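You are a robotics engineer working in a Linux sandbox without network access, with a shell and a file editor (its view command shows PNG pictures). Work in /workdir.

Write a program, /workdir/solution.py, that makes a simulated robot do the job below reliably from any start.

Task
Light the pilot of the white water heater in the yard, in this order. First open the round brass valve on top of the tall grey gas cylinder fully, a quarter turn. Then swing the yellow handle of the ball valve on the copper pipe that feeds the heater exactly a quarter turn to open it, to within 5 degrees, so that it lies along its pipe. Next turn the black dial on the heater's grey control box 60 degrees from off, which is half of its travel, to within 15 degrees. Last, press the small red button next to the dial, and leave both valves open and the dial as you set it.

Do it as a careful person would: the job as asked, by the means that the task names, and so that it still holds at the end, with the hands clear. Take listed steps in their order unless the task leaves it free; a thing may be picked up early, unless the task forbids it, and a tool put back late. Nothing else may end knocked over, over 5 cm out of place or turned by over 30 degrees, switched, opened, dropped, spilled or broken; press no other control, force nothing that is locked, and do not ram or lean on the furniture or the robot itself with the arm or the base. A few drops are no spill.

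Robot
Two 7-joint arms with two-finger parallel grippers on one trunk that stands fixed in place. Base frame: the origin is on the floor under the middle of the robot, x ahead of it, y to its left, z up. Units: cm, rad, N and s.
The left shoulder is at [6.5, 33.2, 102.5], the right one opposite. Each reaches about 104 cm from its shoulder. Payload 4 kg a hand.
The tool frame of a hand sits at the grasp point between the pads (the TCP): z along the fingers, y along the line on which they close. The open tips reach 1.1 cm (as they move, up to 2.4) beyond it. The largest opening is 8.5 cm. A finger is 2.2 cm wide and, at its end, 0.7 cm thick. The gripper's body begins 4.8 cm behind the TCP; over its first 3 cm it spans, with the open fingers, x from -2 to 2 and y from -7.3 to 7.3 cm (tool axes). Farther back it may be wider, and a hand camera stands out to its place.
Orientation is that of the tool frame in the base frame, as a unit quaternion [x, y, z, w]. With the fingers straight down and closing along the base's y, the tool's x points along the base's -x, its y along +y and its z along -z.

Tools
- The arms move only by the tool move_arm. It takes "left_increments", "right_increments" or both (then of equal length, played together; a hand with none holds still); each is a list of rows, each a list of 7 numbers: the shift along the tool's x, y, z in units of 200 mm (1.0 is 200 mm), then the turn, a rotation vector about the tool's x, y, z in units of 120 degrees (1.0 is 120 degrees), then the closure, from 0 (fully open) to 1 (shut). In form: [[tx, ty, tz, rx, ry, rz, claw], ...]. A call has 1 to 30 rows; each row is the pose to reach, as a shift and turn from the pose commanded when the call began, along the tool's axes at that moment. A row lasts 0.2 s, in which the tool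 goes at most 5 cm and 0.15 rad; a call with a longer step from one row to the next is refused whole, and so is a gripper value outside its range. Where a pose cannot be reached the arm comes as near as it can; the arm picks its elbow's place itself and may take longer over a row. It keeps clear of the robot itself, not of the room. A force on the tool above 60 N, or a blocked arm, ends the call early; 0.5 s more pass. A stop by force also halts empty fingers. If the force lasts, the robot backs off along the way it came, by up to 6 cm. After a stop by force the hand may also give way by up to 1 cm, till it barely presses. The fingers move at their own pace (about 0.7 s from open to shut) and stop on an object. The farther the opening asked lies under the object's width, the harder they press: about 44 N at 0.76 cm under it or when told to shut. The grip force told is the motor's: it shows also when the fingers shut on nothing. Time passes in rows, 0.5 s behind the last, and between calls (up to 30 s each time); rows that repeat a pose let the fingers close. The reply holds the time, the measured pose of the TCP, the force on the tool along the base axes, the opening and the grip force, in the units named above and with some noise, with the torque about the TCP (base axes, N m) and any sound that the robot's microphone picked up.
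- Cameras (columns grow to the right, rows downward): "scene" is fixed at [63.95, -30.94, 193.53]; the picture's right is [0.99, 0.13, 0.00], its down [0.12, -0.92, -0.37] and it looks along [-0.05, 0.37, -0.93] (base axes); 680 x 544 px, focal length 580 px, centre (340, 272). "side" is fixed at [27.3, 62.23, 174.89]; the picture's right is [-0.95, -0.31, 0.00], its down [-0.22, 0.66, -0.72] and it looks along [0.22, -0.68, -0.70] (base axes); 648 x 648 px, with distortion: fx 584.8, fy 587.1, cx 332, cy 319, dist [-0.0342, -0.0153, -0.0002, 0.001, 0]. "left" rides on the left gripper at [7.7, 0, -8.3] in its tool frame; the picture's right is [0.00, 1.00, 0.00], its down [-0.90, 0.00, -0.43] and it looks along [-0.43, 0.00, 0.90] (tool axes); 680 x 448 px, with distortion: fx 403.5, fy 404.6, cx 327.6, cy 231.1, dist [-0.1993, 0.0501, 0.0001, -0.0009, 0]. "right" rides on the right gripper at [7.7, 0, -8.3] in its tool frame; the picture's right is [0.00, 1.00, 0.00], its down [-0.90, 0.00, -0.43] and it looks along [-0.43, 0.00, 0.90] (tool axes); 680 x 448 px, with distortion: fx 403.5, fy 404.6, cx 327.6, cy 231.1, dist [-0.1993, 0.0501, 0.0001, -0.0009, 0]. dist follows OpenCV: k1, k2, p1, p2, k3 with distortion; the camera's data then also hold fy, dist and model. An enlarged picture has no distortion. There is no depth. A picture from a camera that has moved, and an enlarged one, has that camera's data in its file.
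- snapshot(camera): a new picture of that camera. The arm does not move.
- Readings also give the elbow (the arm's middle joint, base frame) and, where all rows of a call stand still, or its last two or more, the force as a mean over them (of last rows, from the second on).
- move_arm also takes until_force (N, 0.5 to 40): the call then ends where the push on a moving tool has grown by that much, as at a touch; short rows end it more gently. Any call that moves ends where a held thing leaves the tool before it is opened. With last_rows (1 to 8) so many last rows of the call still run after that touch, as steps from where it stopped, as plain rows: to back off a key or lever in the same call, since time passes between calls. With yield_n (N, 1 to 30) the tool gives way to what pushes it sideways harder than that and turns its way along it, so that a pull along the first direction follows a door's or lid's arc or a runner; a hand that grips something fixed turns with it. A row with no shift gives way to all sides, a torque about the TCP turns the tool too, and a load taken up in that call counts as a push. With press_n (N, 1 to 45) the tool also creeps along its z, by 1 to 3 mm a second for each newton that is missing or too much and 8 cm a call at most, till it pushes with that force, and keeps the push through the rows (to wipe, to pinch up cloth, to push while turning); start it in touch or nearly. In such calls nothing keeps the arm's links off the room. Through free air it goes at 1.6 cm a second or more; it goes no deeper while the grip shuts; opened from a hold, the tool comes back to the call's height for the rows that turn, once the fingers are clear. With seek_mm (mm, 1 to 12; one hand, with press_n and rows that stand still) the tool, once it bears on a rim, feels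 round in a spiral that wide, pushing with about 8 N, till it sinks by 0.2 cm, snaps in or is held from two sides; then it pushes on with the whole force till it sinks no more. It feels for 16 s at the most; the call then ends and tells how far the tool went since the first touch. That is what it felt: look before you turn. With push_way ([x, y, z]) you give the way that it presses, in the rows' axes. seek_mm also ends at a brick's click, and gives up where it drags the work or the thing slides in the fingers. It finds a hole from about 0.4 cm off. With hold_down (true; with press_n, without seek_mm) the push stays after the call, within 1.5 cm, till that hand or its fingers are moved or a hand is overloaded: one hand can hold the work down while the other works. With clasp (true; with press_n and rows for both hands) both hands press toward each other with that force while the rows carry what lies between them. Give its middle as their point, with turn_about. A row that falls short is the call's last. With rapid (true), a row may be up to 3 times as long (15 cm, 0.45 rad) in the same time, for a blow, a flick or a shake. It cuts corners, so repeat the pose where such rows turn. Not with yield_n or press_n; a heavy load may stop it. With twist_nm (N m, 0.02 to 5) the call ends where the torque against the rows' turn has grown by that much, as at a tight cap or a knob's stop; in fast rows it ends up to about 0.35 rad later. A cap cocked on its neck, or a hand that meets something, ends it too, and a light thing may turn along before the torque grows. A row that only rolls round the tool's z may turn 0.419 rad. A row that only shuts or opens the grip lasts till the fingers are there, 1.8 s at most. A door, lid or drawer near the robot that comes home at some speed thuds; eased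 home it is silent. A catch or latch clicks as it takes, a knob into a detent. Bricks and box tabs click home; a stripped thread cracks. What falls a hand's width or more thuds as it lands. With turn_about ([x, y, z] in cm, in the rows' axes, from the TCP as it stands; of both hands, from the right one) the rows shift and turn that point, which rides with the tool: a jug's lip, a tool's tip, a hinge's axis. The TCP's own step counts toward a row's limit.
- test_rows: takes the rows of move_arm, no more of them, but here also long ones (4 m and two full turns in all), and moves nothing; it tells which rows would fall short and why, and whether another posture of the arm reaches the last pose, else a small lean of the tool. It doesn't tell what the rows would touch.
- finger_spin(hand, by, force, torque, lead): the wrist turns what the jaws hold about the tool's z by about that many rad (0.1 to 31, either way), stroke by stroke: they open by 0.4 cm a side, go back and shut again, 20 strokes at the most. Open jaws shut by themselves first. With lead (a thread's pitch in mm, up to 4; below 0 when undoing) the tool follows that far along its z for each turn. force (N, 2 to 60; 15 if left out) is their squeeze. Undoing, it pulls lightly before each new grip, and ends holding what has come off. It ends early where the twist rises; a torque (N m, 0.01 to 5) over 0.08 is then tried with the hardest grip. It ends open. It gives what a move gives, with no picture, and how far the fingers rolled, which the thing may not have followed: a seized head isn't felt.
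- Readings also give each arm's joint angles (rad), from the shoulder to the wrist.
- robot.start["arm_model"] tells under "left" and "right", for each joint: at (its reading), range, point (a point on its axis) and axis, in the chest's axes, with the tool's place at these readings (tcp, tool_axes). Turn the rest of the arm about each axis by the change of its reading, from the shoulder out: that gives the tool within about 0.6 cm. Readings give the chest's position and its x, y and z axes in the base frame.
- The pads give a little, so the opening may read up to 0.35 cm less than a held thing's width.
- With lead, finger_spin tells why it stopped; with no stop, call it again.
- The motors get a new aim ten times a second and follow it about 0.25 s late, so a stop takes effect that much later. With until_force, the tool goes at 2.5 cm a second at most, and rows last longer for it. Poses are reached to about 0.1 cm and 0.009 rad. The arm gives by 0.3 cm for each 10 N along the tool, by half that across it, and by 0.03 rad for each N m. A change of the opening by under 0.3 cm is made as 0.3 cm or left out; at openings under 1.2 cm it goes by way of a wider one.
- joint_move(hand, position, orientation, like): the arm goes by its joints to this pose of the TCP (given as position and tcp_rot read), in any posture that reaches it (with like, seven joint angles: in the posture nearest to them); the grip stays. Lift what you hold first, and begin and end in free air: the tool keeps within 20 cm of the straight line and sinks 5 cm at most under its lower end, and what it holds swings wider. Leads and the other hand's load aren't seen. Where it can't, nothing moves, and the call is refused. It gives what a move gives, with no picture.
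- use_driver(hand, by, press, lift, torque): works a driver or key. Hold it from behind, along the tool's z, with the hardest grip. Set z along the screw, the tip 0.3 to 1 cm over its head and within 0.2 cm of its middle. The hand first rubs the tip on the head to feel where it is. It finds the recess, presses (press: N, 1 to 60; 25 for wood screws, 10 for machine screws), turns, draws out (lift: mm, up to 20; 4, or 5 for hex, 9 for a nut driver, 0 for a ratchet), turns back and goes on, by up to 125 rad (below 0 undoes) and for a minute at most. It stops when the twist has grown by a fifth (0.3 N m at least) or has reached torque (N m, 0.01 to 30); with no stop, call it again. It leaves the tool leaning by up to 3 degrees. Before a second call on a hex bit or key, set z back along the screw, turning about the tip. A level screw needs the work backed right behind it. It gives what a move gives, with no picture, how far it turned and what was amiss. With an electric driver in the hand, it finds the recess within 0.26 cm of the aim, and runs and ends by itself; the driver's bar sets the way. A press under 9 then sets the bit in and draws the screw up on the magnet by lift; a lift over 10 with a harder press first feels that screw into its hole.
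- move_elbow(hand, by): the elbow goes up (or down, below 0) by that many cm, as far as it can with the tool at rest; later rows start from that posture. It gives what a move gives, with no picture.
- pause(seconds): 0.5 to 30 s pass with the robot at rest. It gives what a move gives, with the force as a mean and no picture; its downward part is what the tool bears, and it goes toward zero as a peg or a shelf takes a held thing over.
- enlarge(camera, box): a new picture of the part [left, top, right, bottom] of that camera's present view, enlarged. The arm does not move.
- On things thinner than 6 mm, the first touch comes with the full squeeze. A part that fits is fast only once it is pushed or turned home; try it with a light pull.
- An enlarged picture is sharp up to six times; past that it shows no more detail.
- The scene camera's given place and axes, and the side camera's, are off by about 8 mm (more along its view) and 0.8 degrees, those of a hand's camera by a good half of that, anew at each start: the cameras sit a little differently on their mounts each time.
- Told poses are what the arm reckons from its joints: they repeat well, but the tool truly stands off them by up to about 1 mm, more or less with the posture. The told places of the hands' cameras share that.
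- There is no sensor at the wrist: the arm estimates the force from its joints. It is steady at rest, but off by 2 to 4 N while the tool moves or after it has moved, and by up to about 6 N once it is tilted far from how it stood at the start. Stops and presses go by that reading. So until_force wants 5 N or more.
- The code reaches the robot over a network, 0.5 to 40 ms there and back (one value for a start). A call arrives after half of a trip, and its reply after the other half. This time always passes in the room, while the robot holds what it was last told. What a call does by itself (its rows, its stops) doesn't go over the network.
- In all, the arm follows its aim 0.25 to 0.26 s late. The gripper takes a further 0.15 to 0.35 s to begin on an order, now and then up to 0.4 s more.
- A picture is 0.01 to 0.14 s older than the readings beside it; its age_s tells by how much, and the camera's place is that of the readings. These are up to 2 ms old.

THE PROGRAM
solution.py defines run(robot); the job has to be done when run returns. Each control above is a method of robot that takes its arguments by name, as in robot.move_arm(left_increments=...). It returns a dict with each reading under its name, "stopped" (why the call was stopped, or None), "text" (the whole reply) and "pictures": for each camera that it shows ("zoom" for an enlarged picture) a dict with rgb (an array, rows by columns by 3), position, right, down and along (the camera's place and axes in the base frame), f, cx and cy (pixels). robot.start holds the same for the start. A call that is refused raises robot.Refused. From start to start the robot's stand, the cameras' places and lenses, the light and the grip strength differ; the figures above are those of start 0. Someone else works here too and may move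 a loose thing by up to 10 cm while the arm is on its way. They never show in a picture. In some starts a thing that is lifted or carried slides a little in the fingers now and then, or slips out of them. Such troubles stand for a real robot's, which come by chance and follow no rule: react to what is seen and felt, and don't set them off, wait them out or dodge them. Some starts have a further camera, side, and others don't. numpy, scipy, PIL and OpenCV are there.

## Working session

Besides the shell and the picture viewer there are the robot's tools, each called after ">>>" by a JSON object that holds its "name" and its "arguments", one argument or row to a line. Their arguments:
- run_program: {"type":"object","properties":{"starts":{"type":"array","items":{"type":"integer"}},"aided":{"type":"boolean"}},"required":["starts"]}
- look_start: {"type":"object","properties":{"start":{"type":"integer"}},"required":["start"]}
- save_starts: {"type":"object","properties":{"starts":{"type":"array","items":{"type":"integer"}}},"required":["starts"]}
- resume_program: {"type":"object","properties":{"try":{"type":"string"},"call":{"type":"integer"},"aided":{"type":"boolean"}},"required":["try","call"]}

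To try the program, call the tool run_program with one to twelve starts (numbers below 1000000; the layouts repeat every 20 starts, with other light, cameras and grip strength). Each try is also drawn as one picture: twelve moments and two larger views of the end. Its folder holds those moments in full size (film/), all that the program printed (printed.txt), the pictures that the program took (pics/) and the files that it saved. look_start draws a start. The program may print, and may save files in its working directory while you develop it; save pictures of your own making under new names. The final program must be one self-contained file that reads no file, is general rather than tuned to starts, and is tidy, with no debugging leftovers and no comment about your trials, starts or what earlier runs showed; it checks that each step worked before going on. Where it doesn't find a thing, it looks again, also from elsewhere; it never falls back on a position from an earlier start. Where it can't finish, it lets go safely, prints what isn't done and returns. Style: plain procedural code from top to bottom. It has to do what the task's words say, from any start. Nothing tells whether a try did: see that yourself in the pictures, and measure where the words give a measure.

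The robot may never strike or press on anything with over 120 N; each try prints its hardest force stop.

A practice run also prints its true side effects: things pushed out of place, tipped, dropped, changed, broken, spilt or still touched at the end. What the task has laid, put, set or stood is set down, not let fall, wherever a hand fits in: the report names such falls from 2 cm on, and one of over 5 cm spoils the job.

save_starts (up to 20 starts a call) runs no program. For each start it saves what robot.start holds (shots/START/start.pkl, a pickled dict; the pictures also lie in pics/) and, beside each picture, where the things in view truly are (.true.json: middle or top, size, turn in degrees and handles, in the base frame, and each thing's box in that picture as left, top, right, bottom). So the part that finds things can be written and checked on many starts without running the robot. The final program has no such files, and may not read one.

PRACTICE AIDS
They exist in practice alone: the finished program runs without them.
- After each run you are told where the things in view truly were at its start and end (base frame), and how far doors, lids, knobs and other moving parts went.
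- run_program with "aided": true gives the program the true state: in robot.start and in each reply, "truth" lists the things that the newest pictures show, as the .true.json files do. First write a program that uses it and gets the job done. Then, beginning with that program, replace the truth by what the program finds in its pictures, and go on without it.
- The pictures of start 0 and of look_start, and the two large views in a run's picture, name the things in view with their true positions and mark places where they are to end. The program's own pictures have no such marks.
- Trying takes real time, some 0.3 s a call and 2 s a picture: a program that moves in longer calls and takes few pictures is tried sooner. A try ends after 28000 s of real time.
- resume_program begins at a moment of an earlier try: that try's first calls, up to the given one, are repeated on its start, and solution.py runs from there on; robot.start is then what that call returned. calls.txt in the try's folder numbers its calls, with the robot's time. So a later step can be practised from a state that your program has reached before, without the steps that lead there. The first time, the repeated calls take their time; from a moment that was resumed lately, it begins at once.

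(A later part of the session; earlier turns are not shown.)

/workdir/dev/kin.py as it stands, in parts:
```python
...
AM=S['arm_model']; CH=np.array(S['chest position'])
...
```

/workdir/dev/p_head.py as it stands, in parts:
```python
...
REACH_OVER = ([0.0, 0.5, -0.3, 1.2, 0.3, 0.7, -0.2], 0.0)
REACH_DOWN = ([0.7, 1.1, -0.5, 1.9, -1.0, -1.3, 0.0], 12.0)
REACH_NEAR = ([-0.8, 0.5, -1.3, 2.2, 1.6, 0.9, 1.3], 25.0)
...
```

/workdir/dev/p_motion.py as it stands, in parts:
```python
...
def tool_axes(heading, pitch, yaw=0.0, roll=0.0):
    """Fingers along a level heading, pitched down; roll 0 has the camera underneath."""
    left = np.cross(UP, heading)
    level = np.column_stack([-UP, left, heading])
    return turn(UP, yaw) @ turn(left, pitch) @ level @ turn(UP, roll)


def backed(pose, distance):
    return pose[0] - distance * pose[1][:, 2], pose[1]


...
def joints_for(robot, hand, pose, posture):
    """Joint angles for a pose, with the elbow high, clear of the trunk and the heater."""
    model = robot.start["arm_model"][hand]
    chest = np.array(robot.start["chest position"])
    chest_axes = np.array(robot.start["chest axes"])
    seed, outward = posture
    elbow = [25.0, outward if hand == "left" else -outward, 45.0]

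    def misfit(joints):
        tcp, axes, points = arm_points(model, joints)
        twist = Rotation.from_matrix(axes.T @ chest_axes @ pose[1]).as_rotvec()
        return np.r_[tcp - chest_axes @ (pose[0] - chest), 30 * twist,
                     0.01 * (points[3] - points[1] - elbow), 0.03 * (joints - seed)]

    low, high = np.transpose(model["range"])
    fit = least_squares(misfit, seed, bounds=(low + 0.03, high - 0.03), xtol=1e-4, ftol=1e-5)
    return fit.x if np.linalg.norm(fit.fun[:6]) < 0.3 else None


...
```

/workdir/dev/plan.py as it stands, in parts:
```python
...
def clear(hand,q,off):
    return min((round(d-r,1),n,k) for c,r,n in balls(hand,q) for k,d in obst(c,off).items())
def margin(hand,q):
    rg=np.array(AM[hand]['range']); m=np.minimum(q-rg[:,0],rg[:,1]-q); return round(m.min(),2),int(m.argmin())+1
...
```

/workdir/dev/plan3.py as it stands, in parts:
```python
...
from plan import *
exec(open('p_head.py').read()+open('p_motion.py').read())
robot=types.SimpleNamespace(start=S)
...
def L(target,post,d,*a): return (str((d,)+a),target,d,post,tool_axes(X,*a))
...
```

View /tmp/m.png

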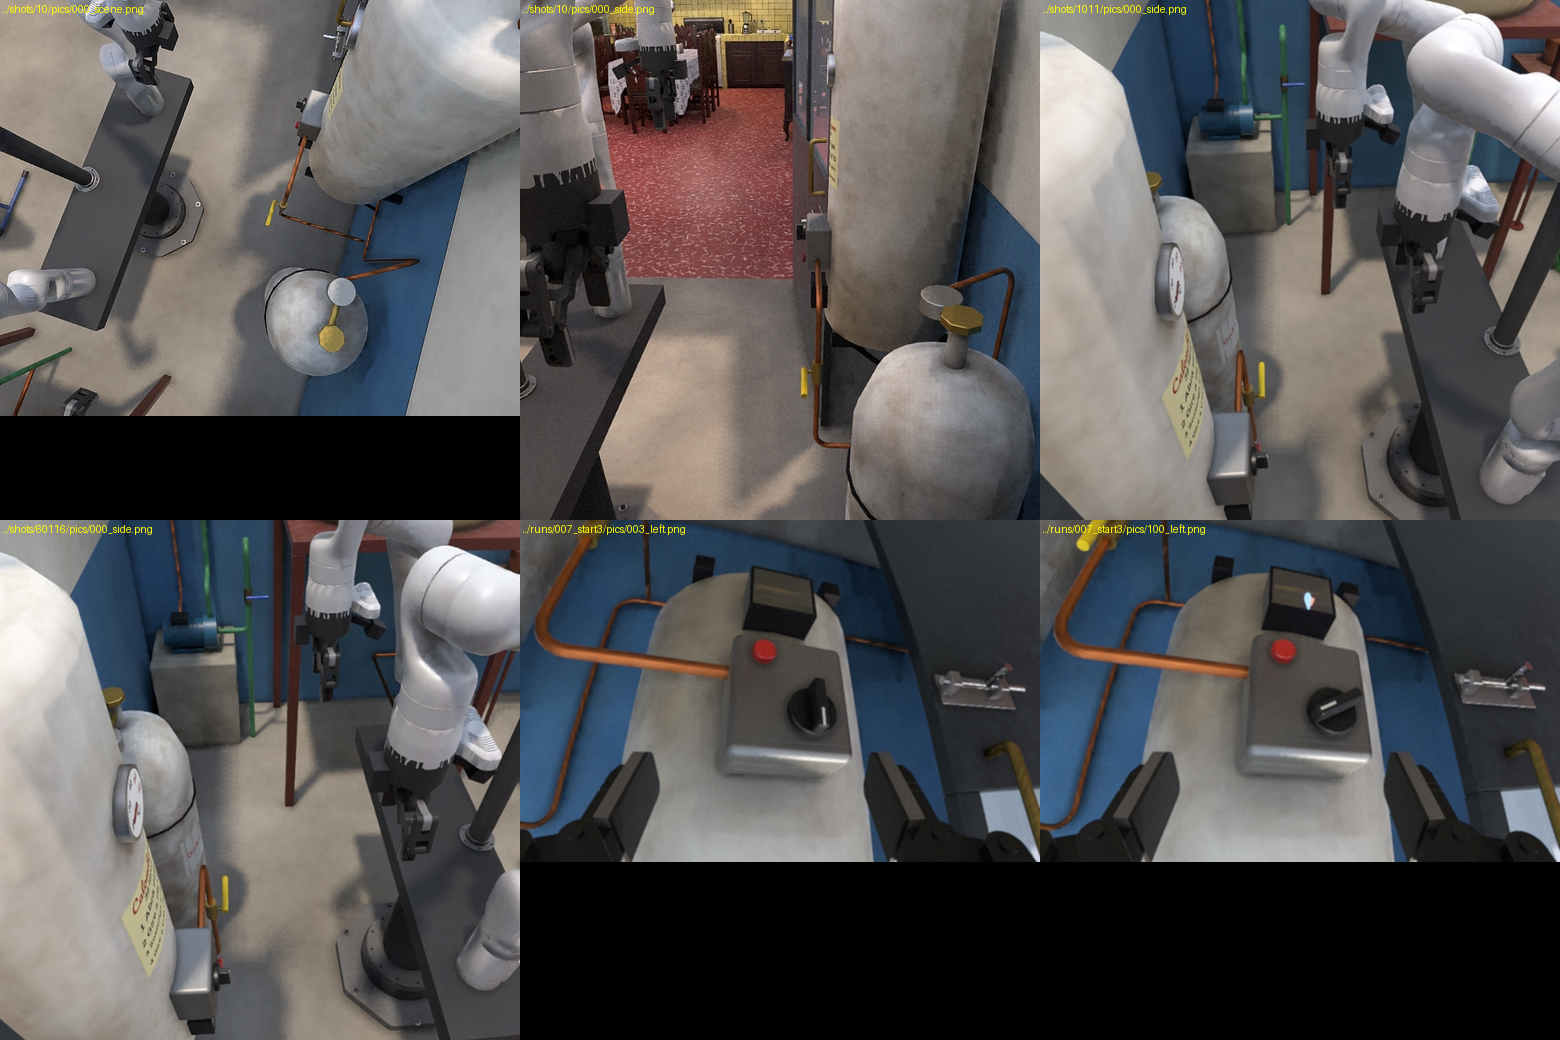

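```bash
cd /workdir/dev; cat plan.py | head -60; cat > p4.py <<'E'
from plan3 import *
import plan3
def S_(p,post,*a): return (str((p,)+a),np.array(p,float),0,post,tool_axes(X,*a))
plan3.OFF=[np.zeros(3)]*6
W=np.array([82,-25,108.])
import plan
def fixed(hand,items):
    prev=None
    for tag,target,d,post,R in items:
        q=joints_for(robot,hand,backed((target,R),d),post)
        if q is None: print(tag,None); continue
        print(tag,margin(hand,q),min(clear(hand,q,off) for off in plan.OFF),'path',prev is not None and min(clear(hand,prev+(q-prev)*t,off) for off in plan.OFF for t in np.linspace(0,1,9)),q); prev=q
fixed('right',[S_((45,-42,126),REACH_OVER,25,10,180),S_((45,-14,126),REACH_OVER,25,-20,180),S_((42,-20,112),REACH_OVER,50,10,180),S_((38,-5,108),REACH_OVER,45,10,180),L(W,REACH_OVER,22,40,0,180)])
fixed('left',[S_((38,18,112),REACH_NEAR,55,20,0),S_((38,38,112),REACH_NEAR,55,-10,0),S_((38,28,108),REACH_NEAR,70,0,0)])
E
python3 p4.py
```

```text
from kin import *
from lib0 import frame
np.set_printoptions(precision=2,suppress=True,linewidth=200)
def rx(d): return Rot.from_euler('x',d,degrees=True).as_matrix()
def balls(hand,q):
    P,T,pts,_=fk(hand,q,True); out=[]
    for t in np.linspace(0.3,1,6): out.append((pts[1]+(pts[3]-pts[1])*t,5.5,'upper'))
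    for t in np.linspace(0,1,7): out.append((pts[3]+(pts[5]-pts[3])*t,5.5,'fore'))
    for z in (-26,-21,-16,-12,-9): out.append((P+T@[0,0,z],4.6,'wrist'))
    for v,r,n in (((8.5,0,-10),3.2,'cam'),((6,0,-18),4,'vis'),((-5,0,-12),3,'bx'),((0,5.3,-4),2,'kn'),((0,-5.3,-4),2,'kn')): out.append((P+T@v,r,n))
    return out
def seg(p,a,b):
    a=np.array(a,float);b=np.array(b,float);t=np.clip((p-a)@(b-a)/((b-a)@(b-a)),0,1);return np.linalg.norm(p-a-t*(b-a))
def box(p,lo,hi):
    return np.linalg.norm(np.maximum(0,np.maximum(np.array(lo)-p,p-np.array(hi))))
def obst(p,off):
    w=p-off
    return {'heater':seg(w,(81,33,78),(81,33,170))-17,'box':box(w,(59,28.3,87),(66,38,99.5)),'dial':box(w,(56.5,32.3,92.8),(59,36.7,97.2)),'win':box(w,(61,29,75),(66,37,83)),
     'cyl':seg(w,(82,-25,0),(82,-25,87))-15,'wheel':seg(w,(82,-25,100),(82,-25,106))-3.2,'reg':seg(w,(82,-15,104),(82,-15,105))-3.3,
     'pipe':min(seg(w,(62,8,45),(62,8,90)),seg(w,(62,8,90),(62,28,90)))-1.3,'lever':min(seg(w,(58.8,8,70),(58.8,0,70)),seg(w,(58.8,8,70),(58.8,8,78)))-.7,
     'door':box(w,(54,58,0),(70,160,200)),'wall':100-w[0],'stand':box(w,(-60,-150,0),(38,-72,130)),
     'plate':box(p,(-15,-47,70),(16,47,74)),'pole':seg(p,(-4,0,74),(-4,0,200))-3}
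def clear(hand,q,off):
    return min((round(d-r,1),n,k) for c,r,n in balls(hand,q) for k,d in obst(c,off).items())
def margin(hand,q):
    rg=np.array(AM[hand]['range']); m=np.minimum(q-rg[:,0],rg[:,1]-q); return round(m.min(),2),int(m.argmin())+1
def ikn(hand,P,T,like):
    q=np.array(like,float); rg=np.array(AM[hand]['range'])
    for i in range(120):
        p,R,pts,axs=fk(hand,q,True)
        e=np.r_[(P-p)/30,Rot.from_matrix(T@R.T).as_rotvec()]
        J=np.r_[np.cross(axs,p-pts).T/30,axs.T]; Ji=J.T@np.linalg.inv(J@J.T+1e-4*np.eye(6))
        dq=Ji@e+(0.3 if i<90 else 0)*(np.eye(7)-Ji@J)@(like-q)
        q=np.clip(q+dq*min(1,0.2/(np.abs(dq).max()+1e-9)),rg[:,0],rg[:,1])
    return q,np.linalg.norm(e)
OFF=[np.array(o,float) for o in ([0,0,0],[0,-5,0],[0,5,0],[-5,0,0],[-5,-5,0],[-5,5,0])]
def rep(tag,hand,f,like):
    rs=[]
    for off in OFF:
        P,T=f(); q,e=ikn(hand,P+off,T,np.array(like,float)); rs.append((q,e,margin(hand,q),clear(hand,q,off)))
    print(tag,'err',np.array([r[1] for r in rs]).max().round(3),'marg',[float(r[2][0]) for r in rs],min(r[2] for r in rs)[1],'clear',*min(r[3] for r in rs),'q0',rs[0][0],'|q6|min %.2f'%min(abs(r[0][5]) for r in rs))
if __name__=='__main__':
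    W=np.array([82,-25,108.]);D=np.array([58,33,93.]);C=np.array([58.8,4.5,70]);B=np.array([58,30.2,89.5])
    def look(X,d,*a):
        R=frame(*a); return lambda:(X-d*R[:,2],R)
    LW=[0.1,0.5,0,1.2,0,0.7,0]
    for a in [(45,0,180),(40,-25,130),(40,25,230),(25,0,180),(55,0,180)]: rep(f'W{a}','right',look(W,10,*a),LW)
    rep('Wfar','right',look(W,22,40,0,180),LW)
    for a in [(45,-25,180),(45,25,180),(45,32,180)]: rep(f'Wg{a}','right',look(W,0,*a),LW)
    LC=[0.7,0.9,0,2.0,-0.8,-0.8,0.5]
    for LC in ([0.7,0.9,0,2.0,0.9,-0.8,-0.9],[0.7,0.9,0,2.0,-2.2,0.8,2.2]):
      for a in [(45,0,180),(40,-20,180),(45,20,230),(35,0,130),(40,0,270),(55,0,180)]: rep(f'C{a}','right',look(C,11,*a),LC)
      rep('Cfar','right',look(C,24,55,0,180),LC)
      for deg in (0,45,95):
        for back in (0,7):
          z=frame(40,5)[:,2]; d=rx(-deg)@[0,-1,0]; y=np.cross(z,d); y/=np.linalg.norm(y); R=np.c_[np.cross(y,z),y,z]
          rep(f'lev{deg},{back}','right',lambda:(np.array([58.8,8,70])+6*d-z*(1+back),R),LC)
    LD=[-0.8,0.4,-1.1,2.3,1.9,0.7,1.3]
    for a in [(50,0,0),(50,30,-40),(55,-25,45),(45,25,30),(60,0,50)]: rep(f'D{a}','left',look(D,9,*a),LD)
    rep('Dfar','left',look(D,20,55,0,0),LD)
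((45, -42, 126), 25, 10, 180) (np.float64(0.03), 6) (np.float64(16.6), 'fore', 'stand') path False [-2.46 -0.63 -0.68  1.98 -1.52  2.01  1.67]
((45, -14, 126), 25, -20, 180) (np.float64(0.03), 6) (np.float64(14.6), 'fore', 'pole') path (np.float64(14.2), 'fore', 'pole') [-0.06  0.47 -1.75  1.71  1.52  2.01 -1.85]
((42, -20, 112), 50, 10, 180) (np.float64(0.43), 4) (np.float64(7.2), 'fore', 'stand') path (np.float64(0.2), 'fore', 'pole') [ 2.27 -0.77  0.75  2.1   1.19  1.56 -1.44]
((38, -5, 108), 45, 10, 180) (np.float64(0.16), 1) (np.float64(13.8), 'fore', 'pole') path (np.float64(7.2), 'fore', 'stand') [ 2.89 -0.53  1.23  2.12  1.3   1.45 -1.89]
(22, 40, 0, 180) (np.float64(1.03), 4) (np.float64(15.5), 'tip', 'wheel') path (np.float64(13.8), 'fore', 'pole') [-0.65  0.27 -1.14  1.5   0.77  0.79 -0.71]
((38, 18, 112), 55, 20, 0) (np.float64(0.27), 6) (np.float64(19.5), 'fore', 'pole') path False [ 2.61 -0.54  1.04  1.93  1.02  1.77  1.17]
((38, 38, 112), 55, -10, 0) (np.float64(0.03), 6) (np.float64(13.2), 'tip', 'door') path (np.float64(1.0), 'fore', 'pole') [-1.03  1.15 -2.75  2.06  1.12  2.01  1.98]
((38, 28, 108), 70, 0, 0) (np.float64(0.41), 6) (np.float64(16.0), 'tip', 'dial') path (np.float64(5.7), 'fore', 'pole') [ 2.09 -0.8   0.82  2.01  0.9   1.64  1.82]
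```

```bash
cd /workdir/dev; python3 - <<'E'
import re
s=open('p_motion.py').read()
s=s.replace("""    low, high = np.transpose(model["range"])
    fit = least_squares(misfit, seed, bounds=(low + 0.03, high - 0.03), xtol=1e-4, ftol=1e-5)
""","""    low, high = np.transpose(model["range"])
    bounds = np.maximum(low + 0.03, np.array(seed) - 2), np.minimum(high - 0.03, np.array(seed) + 2)
    fit = least_squares(misfit, seed, bounds=bounds, xtol=1e-4, ftol=1e-5)
""")
open('p_motion.py','w').write(s)
E
cat > p4.py <<'E'
from plan3 import *
import plan3
def S_(p,post,*a): return (str((p,)+a),np.array(p,float),0,post,tool_axes(X,*a))
W=np.array([82,-25,108.]);M=np.array([58,32.3,92.2]);C=np.array([58.8,4.5,70]);B=np.array([58,30.2,89.5]);D=np.array([57.8,34.5,95])
import plan
print(np.array(AM['right']['range']).T)
def pic(P,R,t):
    c=P+R@[7.7,0,-8.3]; v=R.T@(t-c); al=v@[-.43,0,.9]; return (round(np.degrees(np.arctan2(v[1],al))),round(np.degrees(np.arctan2(v@[-.9,0,-.43],al))))
def fixed(hand,items):
    prev=None
    for tag,target,d,post,R in items:
        q=joints_for(robot,hand,backed((target,R),d),post)
        if q is None: print(tag,None); continue
        print(tag,*margin(hand,q),*min(clear(hand,q,off) for off in plan.OFF),'path',*(min(clear(hand,prev+(q-prev)*t,off) for off in plan.OFF for t in np.linspace(0,1,9)) if prev is not None else ()),q,[pic(target-d*R[:,2],R,t) for t in (W,C,B)]); prev=q
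if __name__=='__main__':
  fixed('right',[S_((54,-42,128),REACH_OVER,30,10,180),S_((54,-14,128),REACH_OVER,30,-20,180),S_((52,-14,124),REACH_OVER,35,-20,180),S_((52,-40,124),REACH_OVER,35,15,180),L(W,REACH_OVER,22,40,0,180),L(W,REACH_OVER,20,45,15,180),
   S_((42,-20,112),REACH_OVER,50,10,180),S_((46,-20,112),REACH_OVER,50,10,180),S_((46,-12,112),REACH_OVER,50,15,180),L(C,REACH_DOWN,24,50,0,180),S_((46,-12,108),REACH_DOWN,50,15,180),S_((42,-15,100),REACH_DOWN,50,25,180),S_((42,5,100),REACH_DOWN,50,-10,180)])
  fixed('left',[S_((44,18,110),REACH_NEAR,62,20,0),S_((44,36,110),REACH_NEAR,65,-10,0),S_((42,28,106),REACH_NEAR,70,0,0),L(B,REACH_NEAR,18,55,15,0)])
E
python3 p4.py; python3 plan3.py
```

```text
[[-3.05 -2.2  -3.05  0.03 -3.05 -2.04 -3.05]
 [ 3.05  2.2   3.05  2.53  3.05  2.04  3.05]]
((54, -42, 128), 30, 10, 180) 0.76 6 16.5 fore pole path [-2.   -0.33 -0.98  1.71 -1.27  1.29  1.34] [(-15, -13), (-34, 21), (-54, 13)]
((54, -14, 128), 30, -20, 180) 0.22 6 23.8 kn heater path 16.5 fore pole [-0.09  0.5  -1.59  1.45  1.56  1.82 -1.58] [(1, -13), (-18, 33), (-50, 44)]
((52, -14, 124), 35, -20, 180) 0.24 6 24.1 fore pole path 23.8 kn heater [-0.12  0.51 -1.62  1.53  1.46  1.81 -1.66] [(0, -22), (-19, 27), (-50, 38)]
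((52, -40, 124), 35, 15, 180) 0.69 6 16.4 fore pole path 16.4 fore pole [-2.   -0.33 -0.98  1.77 -1.22  1.35  1.42] [(-9, -23), (-32, 12), (-52, -1)]
(22, 40, 0, 180) 1.03 4 15.5 tip wheel path 15.5 tip wheel [-0.65  0.27 -1.14  1.5   0.77  0.79 -0.71] [(0, -11), (-28, 29), (-56, 32)]
(20, 45, 15, 180) 1.2 6 13.6 tip wheel path 12.2 tip wheel [-0.15  0.24 -0.15  1.31 -0.21  0.84  0.36] [(0, -10), (-30, 20), (-54, 12)]
((42, -20, 112), 50, 10, 180) 0.43 4 9.1 fore stand path 9.1 fore stand [ 2.   -0.61  0.76  2.1   1.08  1.29 -1.31] [(26, -54), (-21, -6), (-50, -21)]
((46, -20, 112), 50, 10, 180) 0.49 4 10.6 fore stand path 9.1 fore stand [ 2.   -0.57  0.91  2.04  1.09  1.17 -1.2 ] [(26, -51), (-22, -3), (-52, -16)]
((46, -12, 112), 50, 15, 180) 0.56 4 20.0 upper stand path 10.6 fore stand [ 2.   -0.32  1.04  1.97  0.89  0.91 -1.06] [(44, -49), (-13, -2), (-45, -19)]
(24, 50, 0, 180) 0.61 4 11.1 tip pipe path 9.8 tip pipe [ 0.59  0.76 -0.84  1.92 -1.63 -1.17  0.87] [(87, -88), (0, -12), (-63, -40)]
((46, -12, 108), 50, 15, 180) 0.5 4 14.8 fore stand path 10.0 tip pipe [-0.63  0.61 -1.91  2.03 -1.85 -1.2   1.72] [(50, -55), (-14, -4), (-48, -22)]
((42, -15, 100), 50, 25, 180) 0.13 4 11.2 fore stand path 11.2 fore stand [ 2.21 -0.63  1.15  2.4  -1.72 -0.88  1.68] [(67, -70), (-13, -15), (-49, -42)]
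((42, 5, 100), 50, -10, 180) 0.6 6 14.8 tip pipe path 8.6 fore pole [ 0.59  0.65 -0.98  1.67 -1.9  -1.44  1.06] [(58, -71), (-3, -7), (-49, -12)]
((44, 18, 110), 62, 20, 0) 0.4 6 14.4 tip box path [-0.45  0.6  -1.81  1.75  1.06  1.65  1.38] [(-62, 26), (-23, -29), (10, -4)]
((44, 36, 110), 65, -10, 0) 0.53 6 10.8 kn door path 10.6 bx heater [-1.24  0.88 -2.21  1.87  1.    1.52  2.36] [(-47, 33), (-29, -16), (-5, -5)]
((42, 28, 106), 70, 0, 0) 0.56 6 11.6 tip dial path 10.8 kn door [-0.98  0.75 -2.07  1.94  0.97  1.48  1.93] [(-54, 41), (-26, -12), (4, 5)]
(18, 55, 15, 0) 0.47 4 5.4 tip box path 5.4 tip box [-0.81  0.69 -1.87  2.06  1.29  1.41  1.46] [(-67, 32), (-39, -38), (0, -9)]
(22, 40, 0, 180) marg [1.03, 1.01, 1.07, 0.91, 0.88, 0.94] clear 18.6 upper stand | path q [-0.65  0.27 -1.14  1.5   0.77  0.79 -0.71] spread 1.1
(10, 42, 30, 180) marg [1.17, 1.05, 1.23, 1.09, 1.05, 1.08] clear 7.9 tip wheel | path 5.9 tip wheel q [-0.04  0.47  0.18  1.25 -0.79  0.87  1.05] spread 0.5
(10, 50, 0, 255) marg [1.09, 1.11, 1.04, 1.21, 1.2, 1.13] clear 7.5 tip wheel | path 5.6 tip wheel q [ 0.    0.48 -0.28  1.12  0.34  0.88 -1.64] spread 0.5
(10, 50, 0, 105) marg [1.08, 1.11, 1.04, 1.19, 1.2, 1.12] clear 7.5 tip wheel | path 7.6 tip wheel q [-0.03  0.49 -0.34  1.12  0.38  0.89  0.95] spread 0.5
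(10, 42, -30, 180) marg [0.81, 0.91, 0.72, 0.78, 0.88, 0.69] clear 6.1 tip reg | path 5.4 tip reg q [ 0.2   0.64 -0.49  1.03  1.09  1.23 -1.3 ] spread 0.4
(6, 45, -25, 180) marg [0.96, 1.06, 0.87, 0.96, 1.07, 0.86] clear 3.9 tip reg | path 4.0 tip reg q [ 0.16  0.65 -0.39  1.03  0.93  1.08 -1.13] spread 0.4
(20, 45, 15, 180) marg [1.2, 1.12, 1.23, 1.08, 1.07, 1.09] clear 17.5 tip wheel | path 3.9 tip wheel q [-0.15  0.24 -0.15  1.31 -0.21  0.84  0.36] spread 1.2
(24, 50, 0, 180) marg [0.61, 0.46, 0.77, 0.55, 0.4, 0.71] clear 14.0 fore pole | path 3.6 tip pipe q [ 0.59  0.76 -0.84  1.92 -1.63 -1.17  0.87] spread 0.4
(11, 30, -20, 160) marg [0.52, 0.52, 0.52, 0.48, 0.49, 0.48] clear 7.2 tip lever | path 7.5 tip lever q [ 0.9   1.27 -0.56  1.48 -1.46 -1.52  0.86] spread 0.4
(11, 28, 0, 200) marg [0.53, 0.46, 0.57, 0.47, 0.4, 0.52] clear 7.0 tip lever | path 6.0 tip lever q [ 0.78  1.24 -0.56  1.92 -1.06 -1.52 -0.03] spread 0.4
(11, 38, 10, 270) marg [0.46, 0.33, 0.61, 0.38, 0.24, 0.53] clear 5.7 tip lever | path 4.9 tip lever q [ 0.57  1.08 -0.61  2.07 -0.92 -1.25 -1.1 ] spread 0.4
(8, 25, 0, 270) marg [0.46, 0.39, 0.51, 0.39, 0.31, 0.45] clear 6.0 tip lever | path 5.3 tip lever q [ 0.71  1.32 -0.54  1.93 -0.94 -1.59 -1.3 ] spread 0.4
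(18, 55, 15, 0) marg [0.47, 0.53, 0.44, 0.37, 0.39, 0.33] clear 10.7 tip dial | path q [-0.81  0.69 -1.87  2.06  1.29  1.41  1.46] spread 2.7
(9, 68, 10, 0) marg [0.74, 0.76, 0.74, 0.6, 0.63, 0.6] clear 2.6 tip box | path 2.7 tip dial q [-0.82  0.68 -1.5   1.79  1.05  1.17  2.03] spread 0.4
(9, 54, 0, -50) marg [0.4, 0.42, 0.41, 0.28, 0.29, 0.29] clear 2.7 tip box | path 1.6 tip box q [-1.06  0.68 -1.66  2.13  1.39  0.91  1.  ] spread 0.5
(9, 42, 35, 45) marg [0.43, 0.5, 0.36, 0.31, 0.4, 0.23] clear 4.1 tip dial | path 2.4 tip box q [-0.31  0.69 -1.31  2.1   1.53  1.51  1.63] spread 0.4
(9, 50, 10, 0) marg [0.34, 0.37, 0.32, 0.21, 0.25, 0.2] clear 4.1 tip dial | path 3.3 tip dial q [-0.9   0.69 -1.65  2.2   1.55  1.09  1.46] spread 0.5
pre marg [0.22, 0.23, 0.24, 0.1, 0.11, 0.13] clear 4.4 tip dial | path 3.7 tip dial q [-1.2   0.68 -1.69  2.31  1.71  0.82  1.61] spread 0.6
```

```bash
cd /workdir/dev; python3 - <<'E'
s=open('p_motion.py').read()
s=s.replace("""    bounds = np.maximum(low + 0.03, np.array(seed) - 2), np.minimum(high - 0.03, np.array(seed) + 2)
    fit = least_squares(misfit, seed, bounds=bounds, xtol=1e-4, ftol=1e-5)
""","""    low[1] = 0.1    # the shoulder does not flip over
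    fit = least_squares(misfit, seed, bounds=(low + 0.03, high - 0.03), xtol=1e-4, ftol=1e-5)
""")
open('p_motion.py','w').write(s)
E
cat > p5.py <<'E'
from p4 import *
fixed('right',[S_((56,-42,128),REACH_OVER,30,0,180),S_((56,-14,128),REACH_OVER,30,-15,180),S_((56,-28,132),REACH_OVER,30,0,180),L(W,REACH_OVER,22,40,0,180),L(W,REACH_OVER,20,45,0,180),
   S_((50,-12,120),REACH_DOWN,50,10,180),L(C,REACH_DOWN,24,50,0,180),S_((48,-8,116),REACH_DOWN,50,10,180),S_((46,-5,108),REACH_DOWN,50,5,180),S_((44,-12,100),REACH_DOWN,50,20,180),S_((42,5,100),REACH_DOWN,50,-10,180),L(C+[0,-15,0],REACH_DOWN,28,50,0,180)])
fixed('left',[S_((44,18,110),REACH_NEAR,62,20,0),S_((44,32,110),REACH_NEAR,65,-5,0),S_((42,28,106),REACH_NEAR,70,0,0),L(B,REACH_NEAR,18,55,15,0)])
E
python3 p5.py; python3 plan3.py | cut -c1-200
```

```text
[[-3.05 -2.2  -3.05  0.03 -3.05 -2.04 -3.05]
 [ 3.05  2.2   3.05  2.53  3.05  2.04  3.05]]
((56, -42, 128), 30, 0, 180) 0.03 1 21.4 wrist stand path [-3.02  0.16 -2.67  1.74 -0.47  0.6   0.64] [(-22, -9), (-38, 29), (-59, 28)]
((56, -14, 128), 30, -15, 180) 0.34 6 23.2 kn heater path 16.8 upper stand [-0.19  0.51 -1.64  1.48  1.56  1.7  -1.51] [(5, -11), (-18, 33), (-49, 42)]
((56, -28, 132), 30, 0, 180) 0.36 6 6.4 fore stand path 6.4 fore stand [-0.8   0.79 -2.35  1.62  1.64  1.68 -1.07] [(-4, -6), (-27, 30), (-51, 29)]
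(22, 40, 0, 180) 1.03 4 15.5 tip wheel path 6.4 fore stand [-0.65  0.27 -1.14  1.5   0.77  0.79 -0.71] [(0, -11), (-28, 29), (-56, 32)]
(20, 45, 0, 180) 1.14 6 14.1 tip wheel path 14.1 tip wheel [-0.35  0.31 -0.79  1.31  0.58  0.9  -0.53] [(0, -10), (-27, 27), (-55, 32)]
((50, -12, 120), 50, 10, 180) 0.55 6 16.9 fore stand path 7.3 tip heater [-0.52  0.6  -1.96  1.61 -1.93 -1.5   1.96] [(32, -36), (-13, 4), (-42, -5)]
(24, 50, 0, 180) 0.61 4 11.1 tip pipe path 9.0 tip pipe [ 0.59  0.76 -0.84  1.92 -1.63 -1.17  0.87] [(87, -88), (0, -12), (-63, -40)]
((48, -8, 116), 50, 10, 180) 0.61 6 20.1 fore stand path 9.6 tip pipe [-0.39  0.57 -1.85  1.7  -1.92 -1.43  1.8 ] [(41, -43), (-10, 2), (-42, -8)]
((46, -5, 108), 50, 5, 180) 0.67 4 19.0 tip pipe path 19.0 tip pipe [-0.15  0.55 -1.58  1.86 -1.86 -1.34  1.48] [(50, -57), (-9, 0), (-46, -11)]
((44, -12, 100), 50, 20, 180) 0.27 4 16.1 fore stand path 16.1 fore stand [-0.6   0.59 -1.73  2.26 -1.67 -0.95  1.54] [(67, -69), (-13, -10), (-51, -37)]
((42, 5, 100), 50, -10, 180) 0.6 6 14.8 tip pipe path 12.2 tip pipe [ 0.58  0.65 -0.98  1.67 -1.9  -1.44  1.05] [(58, -71), (-3, -7), (-49, -12)]
(28, 50, 0, 180) 0.2 4 15.9 tip pipe path 12.0 tip pipe [ 0.13  0.6  -1.18  2.33 -1.57 -1.16  0.78] [(71, -83), (-23, -14), (-67, -37)]
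((44, 18, 110), 62, 20, 0) 0.4 6 14.4 tip box path [-0.45  0.6  -1.81  1.75  1.06  1.65  1.38] [(-62, 26), (-23, -29), (10, -4)]
((44, 32, 110), 65, -5, 0) 0.5 6 12.6 bx heater path 11.4 bx heater [-1.11  0.83 -2.2   1.88  1.03  1.54  2.13] [(-50, 33), (-28, -19), (-1, -6)]
((42, 28, 106), 70, 0, 0) 0.56 6 11.6 tip dial path 11.6 tip dial [-0.98  0.75 -2.07  1.94  0.97  1.48  1.93] [(-54, 41), (-26, -12), (4, 5)]
(18, 55, 15, 0) 0.47 4 5.4 tip box path 5.4 tip box [-0.8   0.69 -1.87  2.06  1.29  1.41  1.46] [(-67, 32), (-39, -38), (0, -9)]
(22, 40, 0, 180) marg [1.03, 1.01, 1.07, 0.91, 0.89, 0.94] clear 18.6 upper stand | path q [-0.65  0.27 -1.14  1.5   0.77  0.79 -0.71] spread 0.9
(10, 42, 30, 180) marg [1.17, 1.05, 1.23, 1.09, 1.05, 1.08] clear 7.9 tip wheel | path 5.9 tip wheel q [-0.04  0.47  0.18  1.25 -0.79  0.87  1.05] spread 0.5
(10, 50, 0, 255) marg [1.09, 1.11, 1.04, 1.21, 1.2, 1.13] clear 7.5 tip wheel | path 5.6 tip wheel q [ 0.    0.48 -0.28  1.12  0.34  0.88 -1.64] spread 0.5
(10, 50, 0, 105) marg [1.08, 1.11, 1.04, 1.19, 1.2, 1.12] clear 7.5 tip wheel | path 7.6 tip wheel q [-0.03  0.49 -0.34  1.12  0.38  0.89  0.95] spread 0.5
(10, 42, -30, 180) marg [0.81, 0.91, 0.72, 0.78, 0.88, 0.69] clear 6.1 tip reg | path 5.4 tip reg q [ 0.2   0.64 -0.49  1.03  1.09  1.23 -1.3 ] spread 0.4
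(6, 45, -25, 180) marg [0.96, 1.06, 0.87, 0.96, 1.07, 0.86] clear 3.9 tip reg | path 4.0 tip reg q [ 0.16  0.65 -0.39  1.03  0.93  1.08 -1.13] spread 0.4
(20, 45, 15, 180) marg [1.2, 1.12, 1.23, 1.08, 1.08, 1.09] clear 17.5 tip wheel | path 4.0 tip wheel q [-0.15  0.24 -0.15  1.31 -0.21  0.84  0.36] spread 1.2
(24, 50, 0, 180) marg [0.61, 0.46, 0.77, 0.55, 0.4, 0.71] clear 14.0 fore pole | path 3.8 tip pipe q [ 0.59  0.76 -0.84  1.92 -1.63 -1.17  0.87] spread 0.4
(11, 30, -20, 160) marg [0.52, 0.52, 0.52, 0.48, 0.49, 0.48] clear 7.2 tip lever | path 7.5 tip lever q [ 0.9   1.27 -0.56  1.48 -1.46 -1.52  0.86] spread 0.4
(11, 28, 0, 200) marg [0.53, 0.46, 0.57, 0.47, 0.4, 0.52] clear 7.0 tip lever | path 6.0 tip lever q [ 0.78  1.24 -0.56  1.92 -1.06 -1.52 -0.03] spread 0.4
(11, 38, 10, 270) marg [0.46, 0.33, 0.61, 0.38, 0.24, 0.53] clear 5.7 tip lever | path 4.9 tip lever q [ 0.57  1.08 -0.61  2.07 -0.92 -1.25 -1.1 ] spread 0.4
(8, 25, 0, 270) marg [0.45, 0.39, 0.51, 0.39, 0.31, 0.45] clear 6.0 tip lever | path 5.3 tip lever q [ 0.71  1.32 -0.54  1.93 -0.94 -1.59 -1.3 ] spread 0.4
(18, 55, 15, 0) marg [0.47, 0.53, 0.44, 0.37, 0.43, 0.33] clear 10.7 tip dial | path q [-0.8   0.69 -1.87  2.06  1.29  1.41  1.46] spread 0.4
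(9, 68, 10, 0) marg [0.74, 0.76, 0.74, 0.6, 0.63, 0.6] clear 2.6 tip box | path 3.7 tip box q [-0.82  0.68 -1.5   1.79  1.05  1.17  2.03] spread 0.4
(9, 54, 0, -50) marg [0.4, 0.42, 0.41, 0.28, 0.29, 0.29] clear 2.7 tip box | path 1.6 tip box q [-1.06  0.68 -1.66  2.13  1.39  0.91  1.  ] spread 0.5
(9, 42, 35, 45) marg [0.43, 0.5, 0.36, 0.31, 0.4, 0.23] clear 4.1 tip dial | path 2.4 tip box q [-0.31  0.69 -1.31  2.1   1.53  1.5   1.63] spread 0.4
(9, 50, 10, 0) marg [0.34, 0.37, 0.32, 0.21, 0.25, 0.2] clear 4.1 tip dial | path 3.3 tip dial q [-0.9   0.69 -1.65  2.2   1.55  1.09  1.46] spread 0.5
pre marg [0.22, 0.23, 0.24, 0.1, 0.11, 0.13] clear 4.4 tip dial | path 3.7 tip dial q [-1.2   0.68 -1.69  2.31  1.71  0.82  1.61] spread 0.6
```

```bash
cd /workdir/dev; cat > p5.py <<'E'
from p4 import *
import glob
for n in (0,1,2,3,4,5,10,13,16):
    s=pickle.load(open('../shots/%d/start.pkl'%n,'rb')); print(n,s['right_joint angles'],s['left_joint angles'])
for post in [REACH_OVER]:
  fixed('right',[S_((x,y,z),post,p,yw,r) for x,y,z,p,yw,r in [(54,-38,126,45,10,180),(54,-12,126,45,-15,180),(54,-38,132,45,10,180),(54,-12,132,45,-15,180),(50,-38,126,45,30,240),(50,-10,126,45,-35,120),(50,-38,126,45,35,270),(50,-10,126,45,0,270),(50,-38,126,45,-10,90),(50,-10,126,45,-45,90),(56,-40,126,38,20,180),(56,-12,126,40,-5,180)]])
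E
python3 p5.py
```

```text
[[-3.05 -2.2  -3.05  0.03 -3.05 -2.04 -3.05]
 [ 3.05  2.2   3.05  2.53  3.05  2.04  3.05]]
0 [0.764, 0.356, 0.002, 0.822, 0.0, 1.962, 2.379] [1.246, -0.178, 0.661, 1.388, 0.115, 1.894, 2.585]
1 [0.716, 0.339, -0.028, 0.77, 0.012, 2.032, 2.405] [0.726, -0.023, 0.248, 1.29, 0.007, 1.874, 2.665]
2 [0.241, 0.133, 0.791, 1.157, -0.099, 1.89, -2.627] [0.853, -0.14, 0.686, 1.365, 0.094, 1.885, 2.998]
3 [-0.265, 0.485, 0.476, 0.639, -0.244, 2.051, -2.564] [1.628, -0.25, 0.874, 1.388, 0.204, 1.911, 2.44]
4 [-0.298, 0.485, 0.463, 0.639, -0.237, 2.051, -2.541] [0.548, -0.063, 0.119, 1.258, 0.009, 1.948, 2.716]
5 [-0.009, 0.126, 0.686, 1.154, -0.084, 1.888, -2.477] [1.054, -0.119, 0.539, 1.361, 0.065, 1.881, 2.642]
10 [0.278, 0.164, 0.89, 1.066, -0.138, 1.969, -2.59] [1.07, -0.134, 0.562, 1.203, 0.079, 2.051, 2.665]
13 [-0.01, 0.126, 0.684, 1.155, -0.084, 1.888, -2.477] [0.871, -0.033, 0.387, 1.299, 0.014, 1.873, 2.663]
16 [0.291, 0.138, 0.859, 1.157, -0.108, 1.892, -2.615] [-1.407, -0.237, -0.942, 1.353, -0.201, 1.923, -2.731]
((54, -38, 126), 45, 10, 180) 0.8 1 23.8 wrist stand path [-2.25  0.13 -2.05  1.52 -0.22  0.96  0.48] [(-12, -26), (-31, 9), (-53, 1)]
((54, -12, 126), 45, -15, 180) 0.3 6 22.4 kn heater path 19.1 upper stand [-0.08  0.5  -1.53  1.26  1.32  1.74 -1.39] [(8, -27), (-15, 19), (-44, 27)]
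((54, -38, 132), 45, 10, 180) 0.9 6 25.1 bx stand path 19.8 upper stand [-1.96  0.13 -1.82  1.29 -0.15  1.14  0.38] [(-10, -21), (-29, 10), (-50, 3)]
((54, -12, 132), 45, -15, 180) 0.17 6 22.4 kn heater path 20.2 upper stand [ 0.03  0.49 -1.52  1.02  1.39  1.87 -1.22] [(7, -22), (-14, 19), (-41, 26)]
((50, -38, 126), 45, 30, 240) 0.8 6 18.7 vis stand path 18.7 vis stand [-2.12  0.13 -1.7   1.48 -0.53  1.24 -0.01] [(-11, -28), (0, 8), (-21, 15)]
((50, -10, 126), 45, -35, 120) 0.03 6 18.6 cam heater path 18.6 cam heater [ 0.35  0.51 -1.16  1.06  1.31  2.01 -0.59] [(10, -30), (-42, -10), (-71, -41)]
((50, -38, 126), 45, 35, 270) 0.73 6 15.6 vis stand path 15.6 vis stand [-1.83  0.13 -1.39  1.43 -0.57  1.31 -0.45] [(-15, -26), (12, 3), (-4, 16)]
((50, -10, 126), 45, 0, 270) 0.18 7 22.6 upper stand path 15.6 vis stand [-0.28  0.53 -1.87  1.42  1.32  1.7  -2.88] [(-15, -35), (30, -3), (20, 25)]
((50, -38, 126), 45, -10, 90) 0.03 6 2.2 fore stand path 2.2 fore stand [-0.89  0.89 -2.5   1.63  1.51  2.01  0.46] [(14, -40), (-54, -62), (-86, -88)]
((50, -10, 126), 45, -45, 90) 0.03 6 16.6 cam heater path 2.2 fore stand [ 0.59  0.5  -0.71  0.91  1.15  2.01 -0.07] [(16, -31), (-49, -37), (-83, -81)]
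((56, -40, 126), 38, 20, 180) 0.99 4 18.5 fore stand path 16.6 cam heater [-1.84  0.13 -1.47  1.54 -0.57  0.96  0.95] [(-7, -21), (-31, 10), (-50, -4)]
((56, -12, 126), 40, -5, 180) 0.49 6 22.1 tip heater path 18.5 fore stand [-0.29  0.51 -1.68  1.41  1.37  1.56 -1.31] [(16, -20), (-15, 22), (-44, 25)]
```

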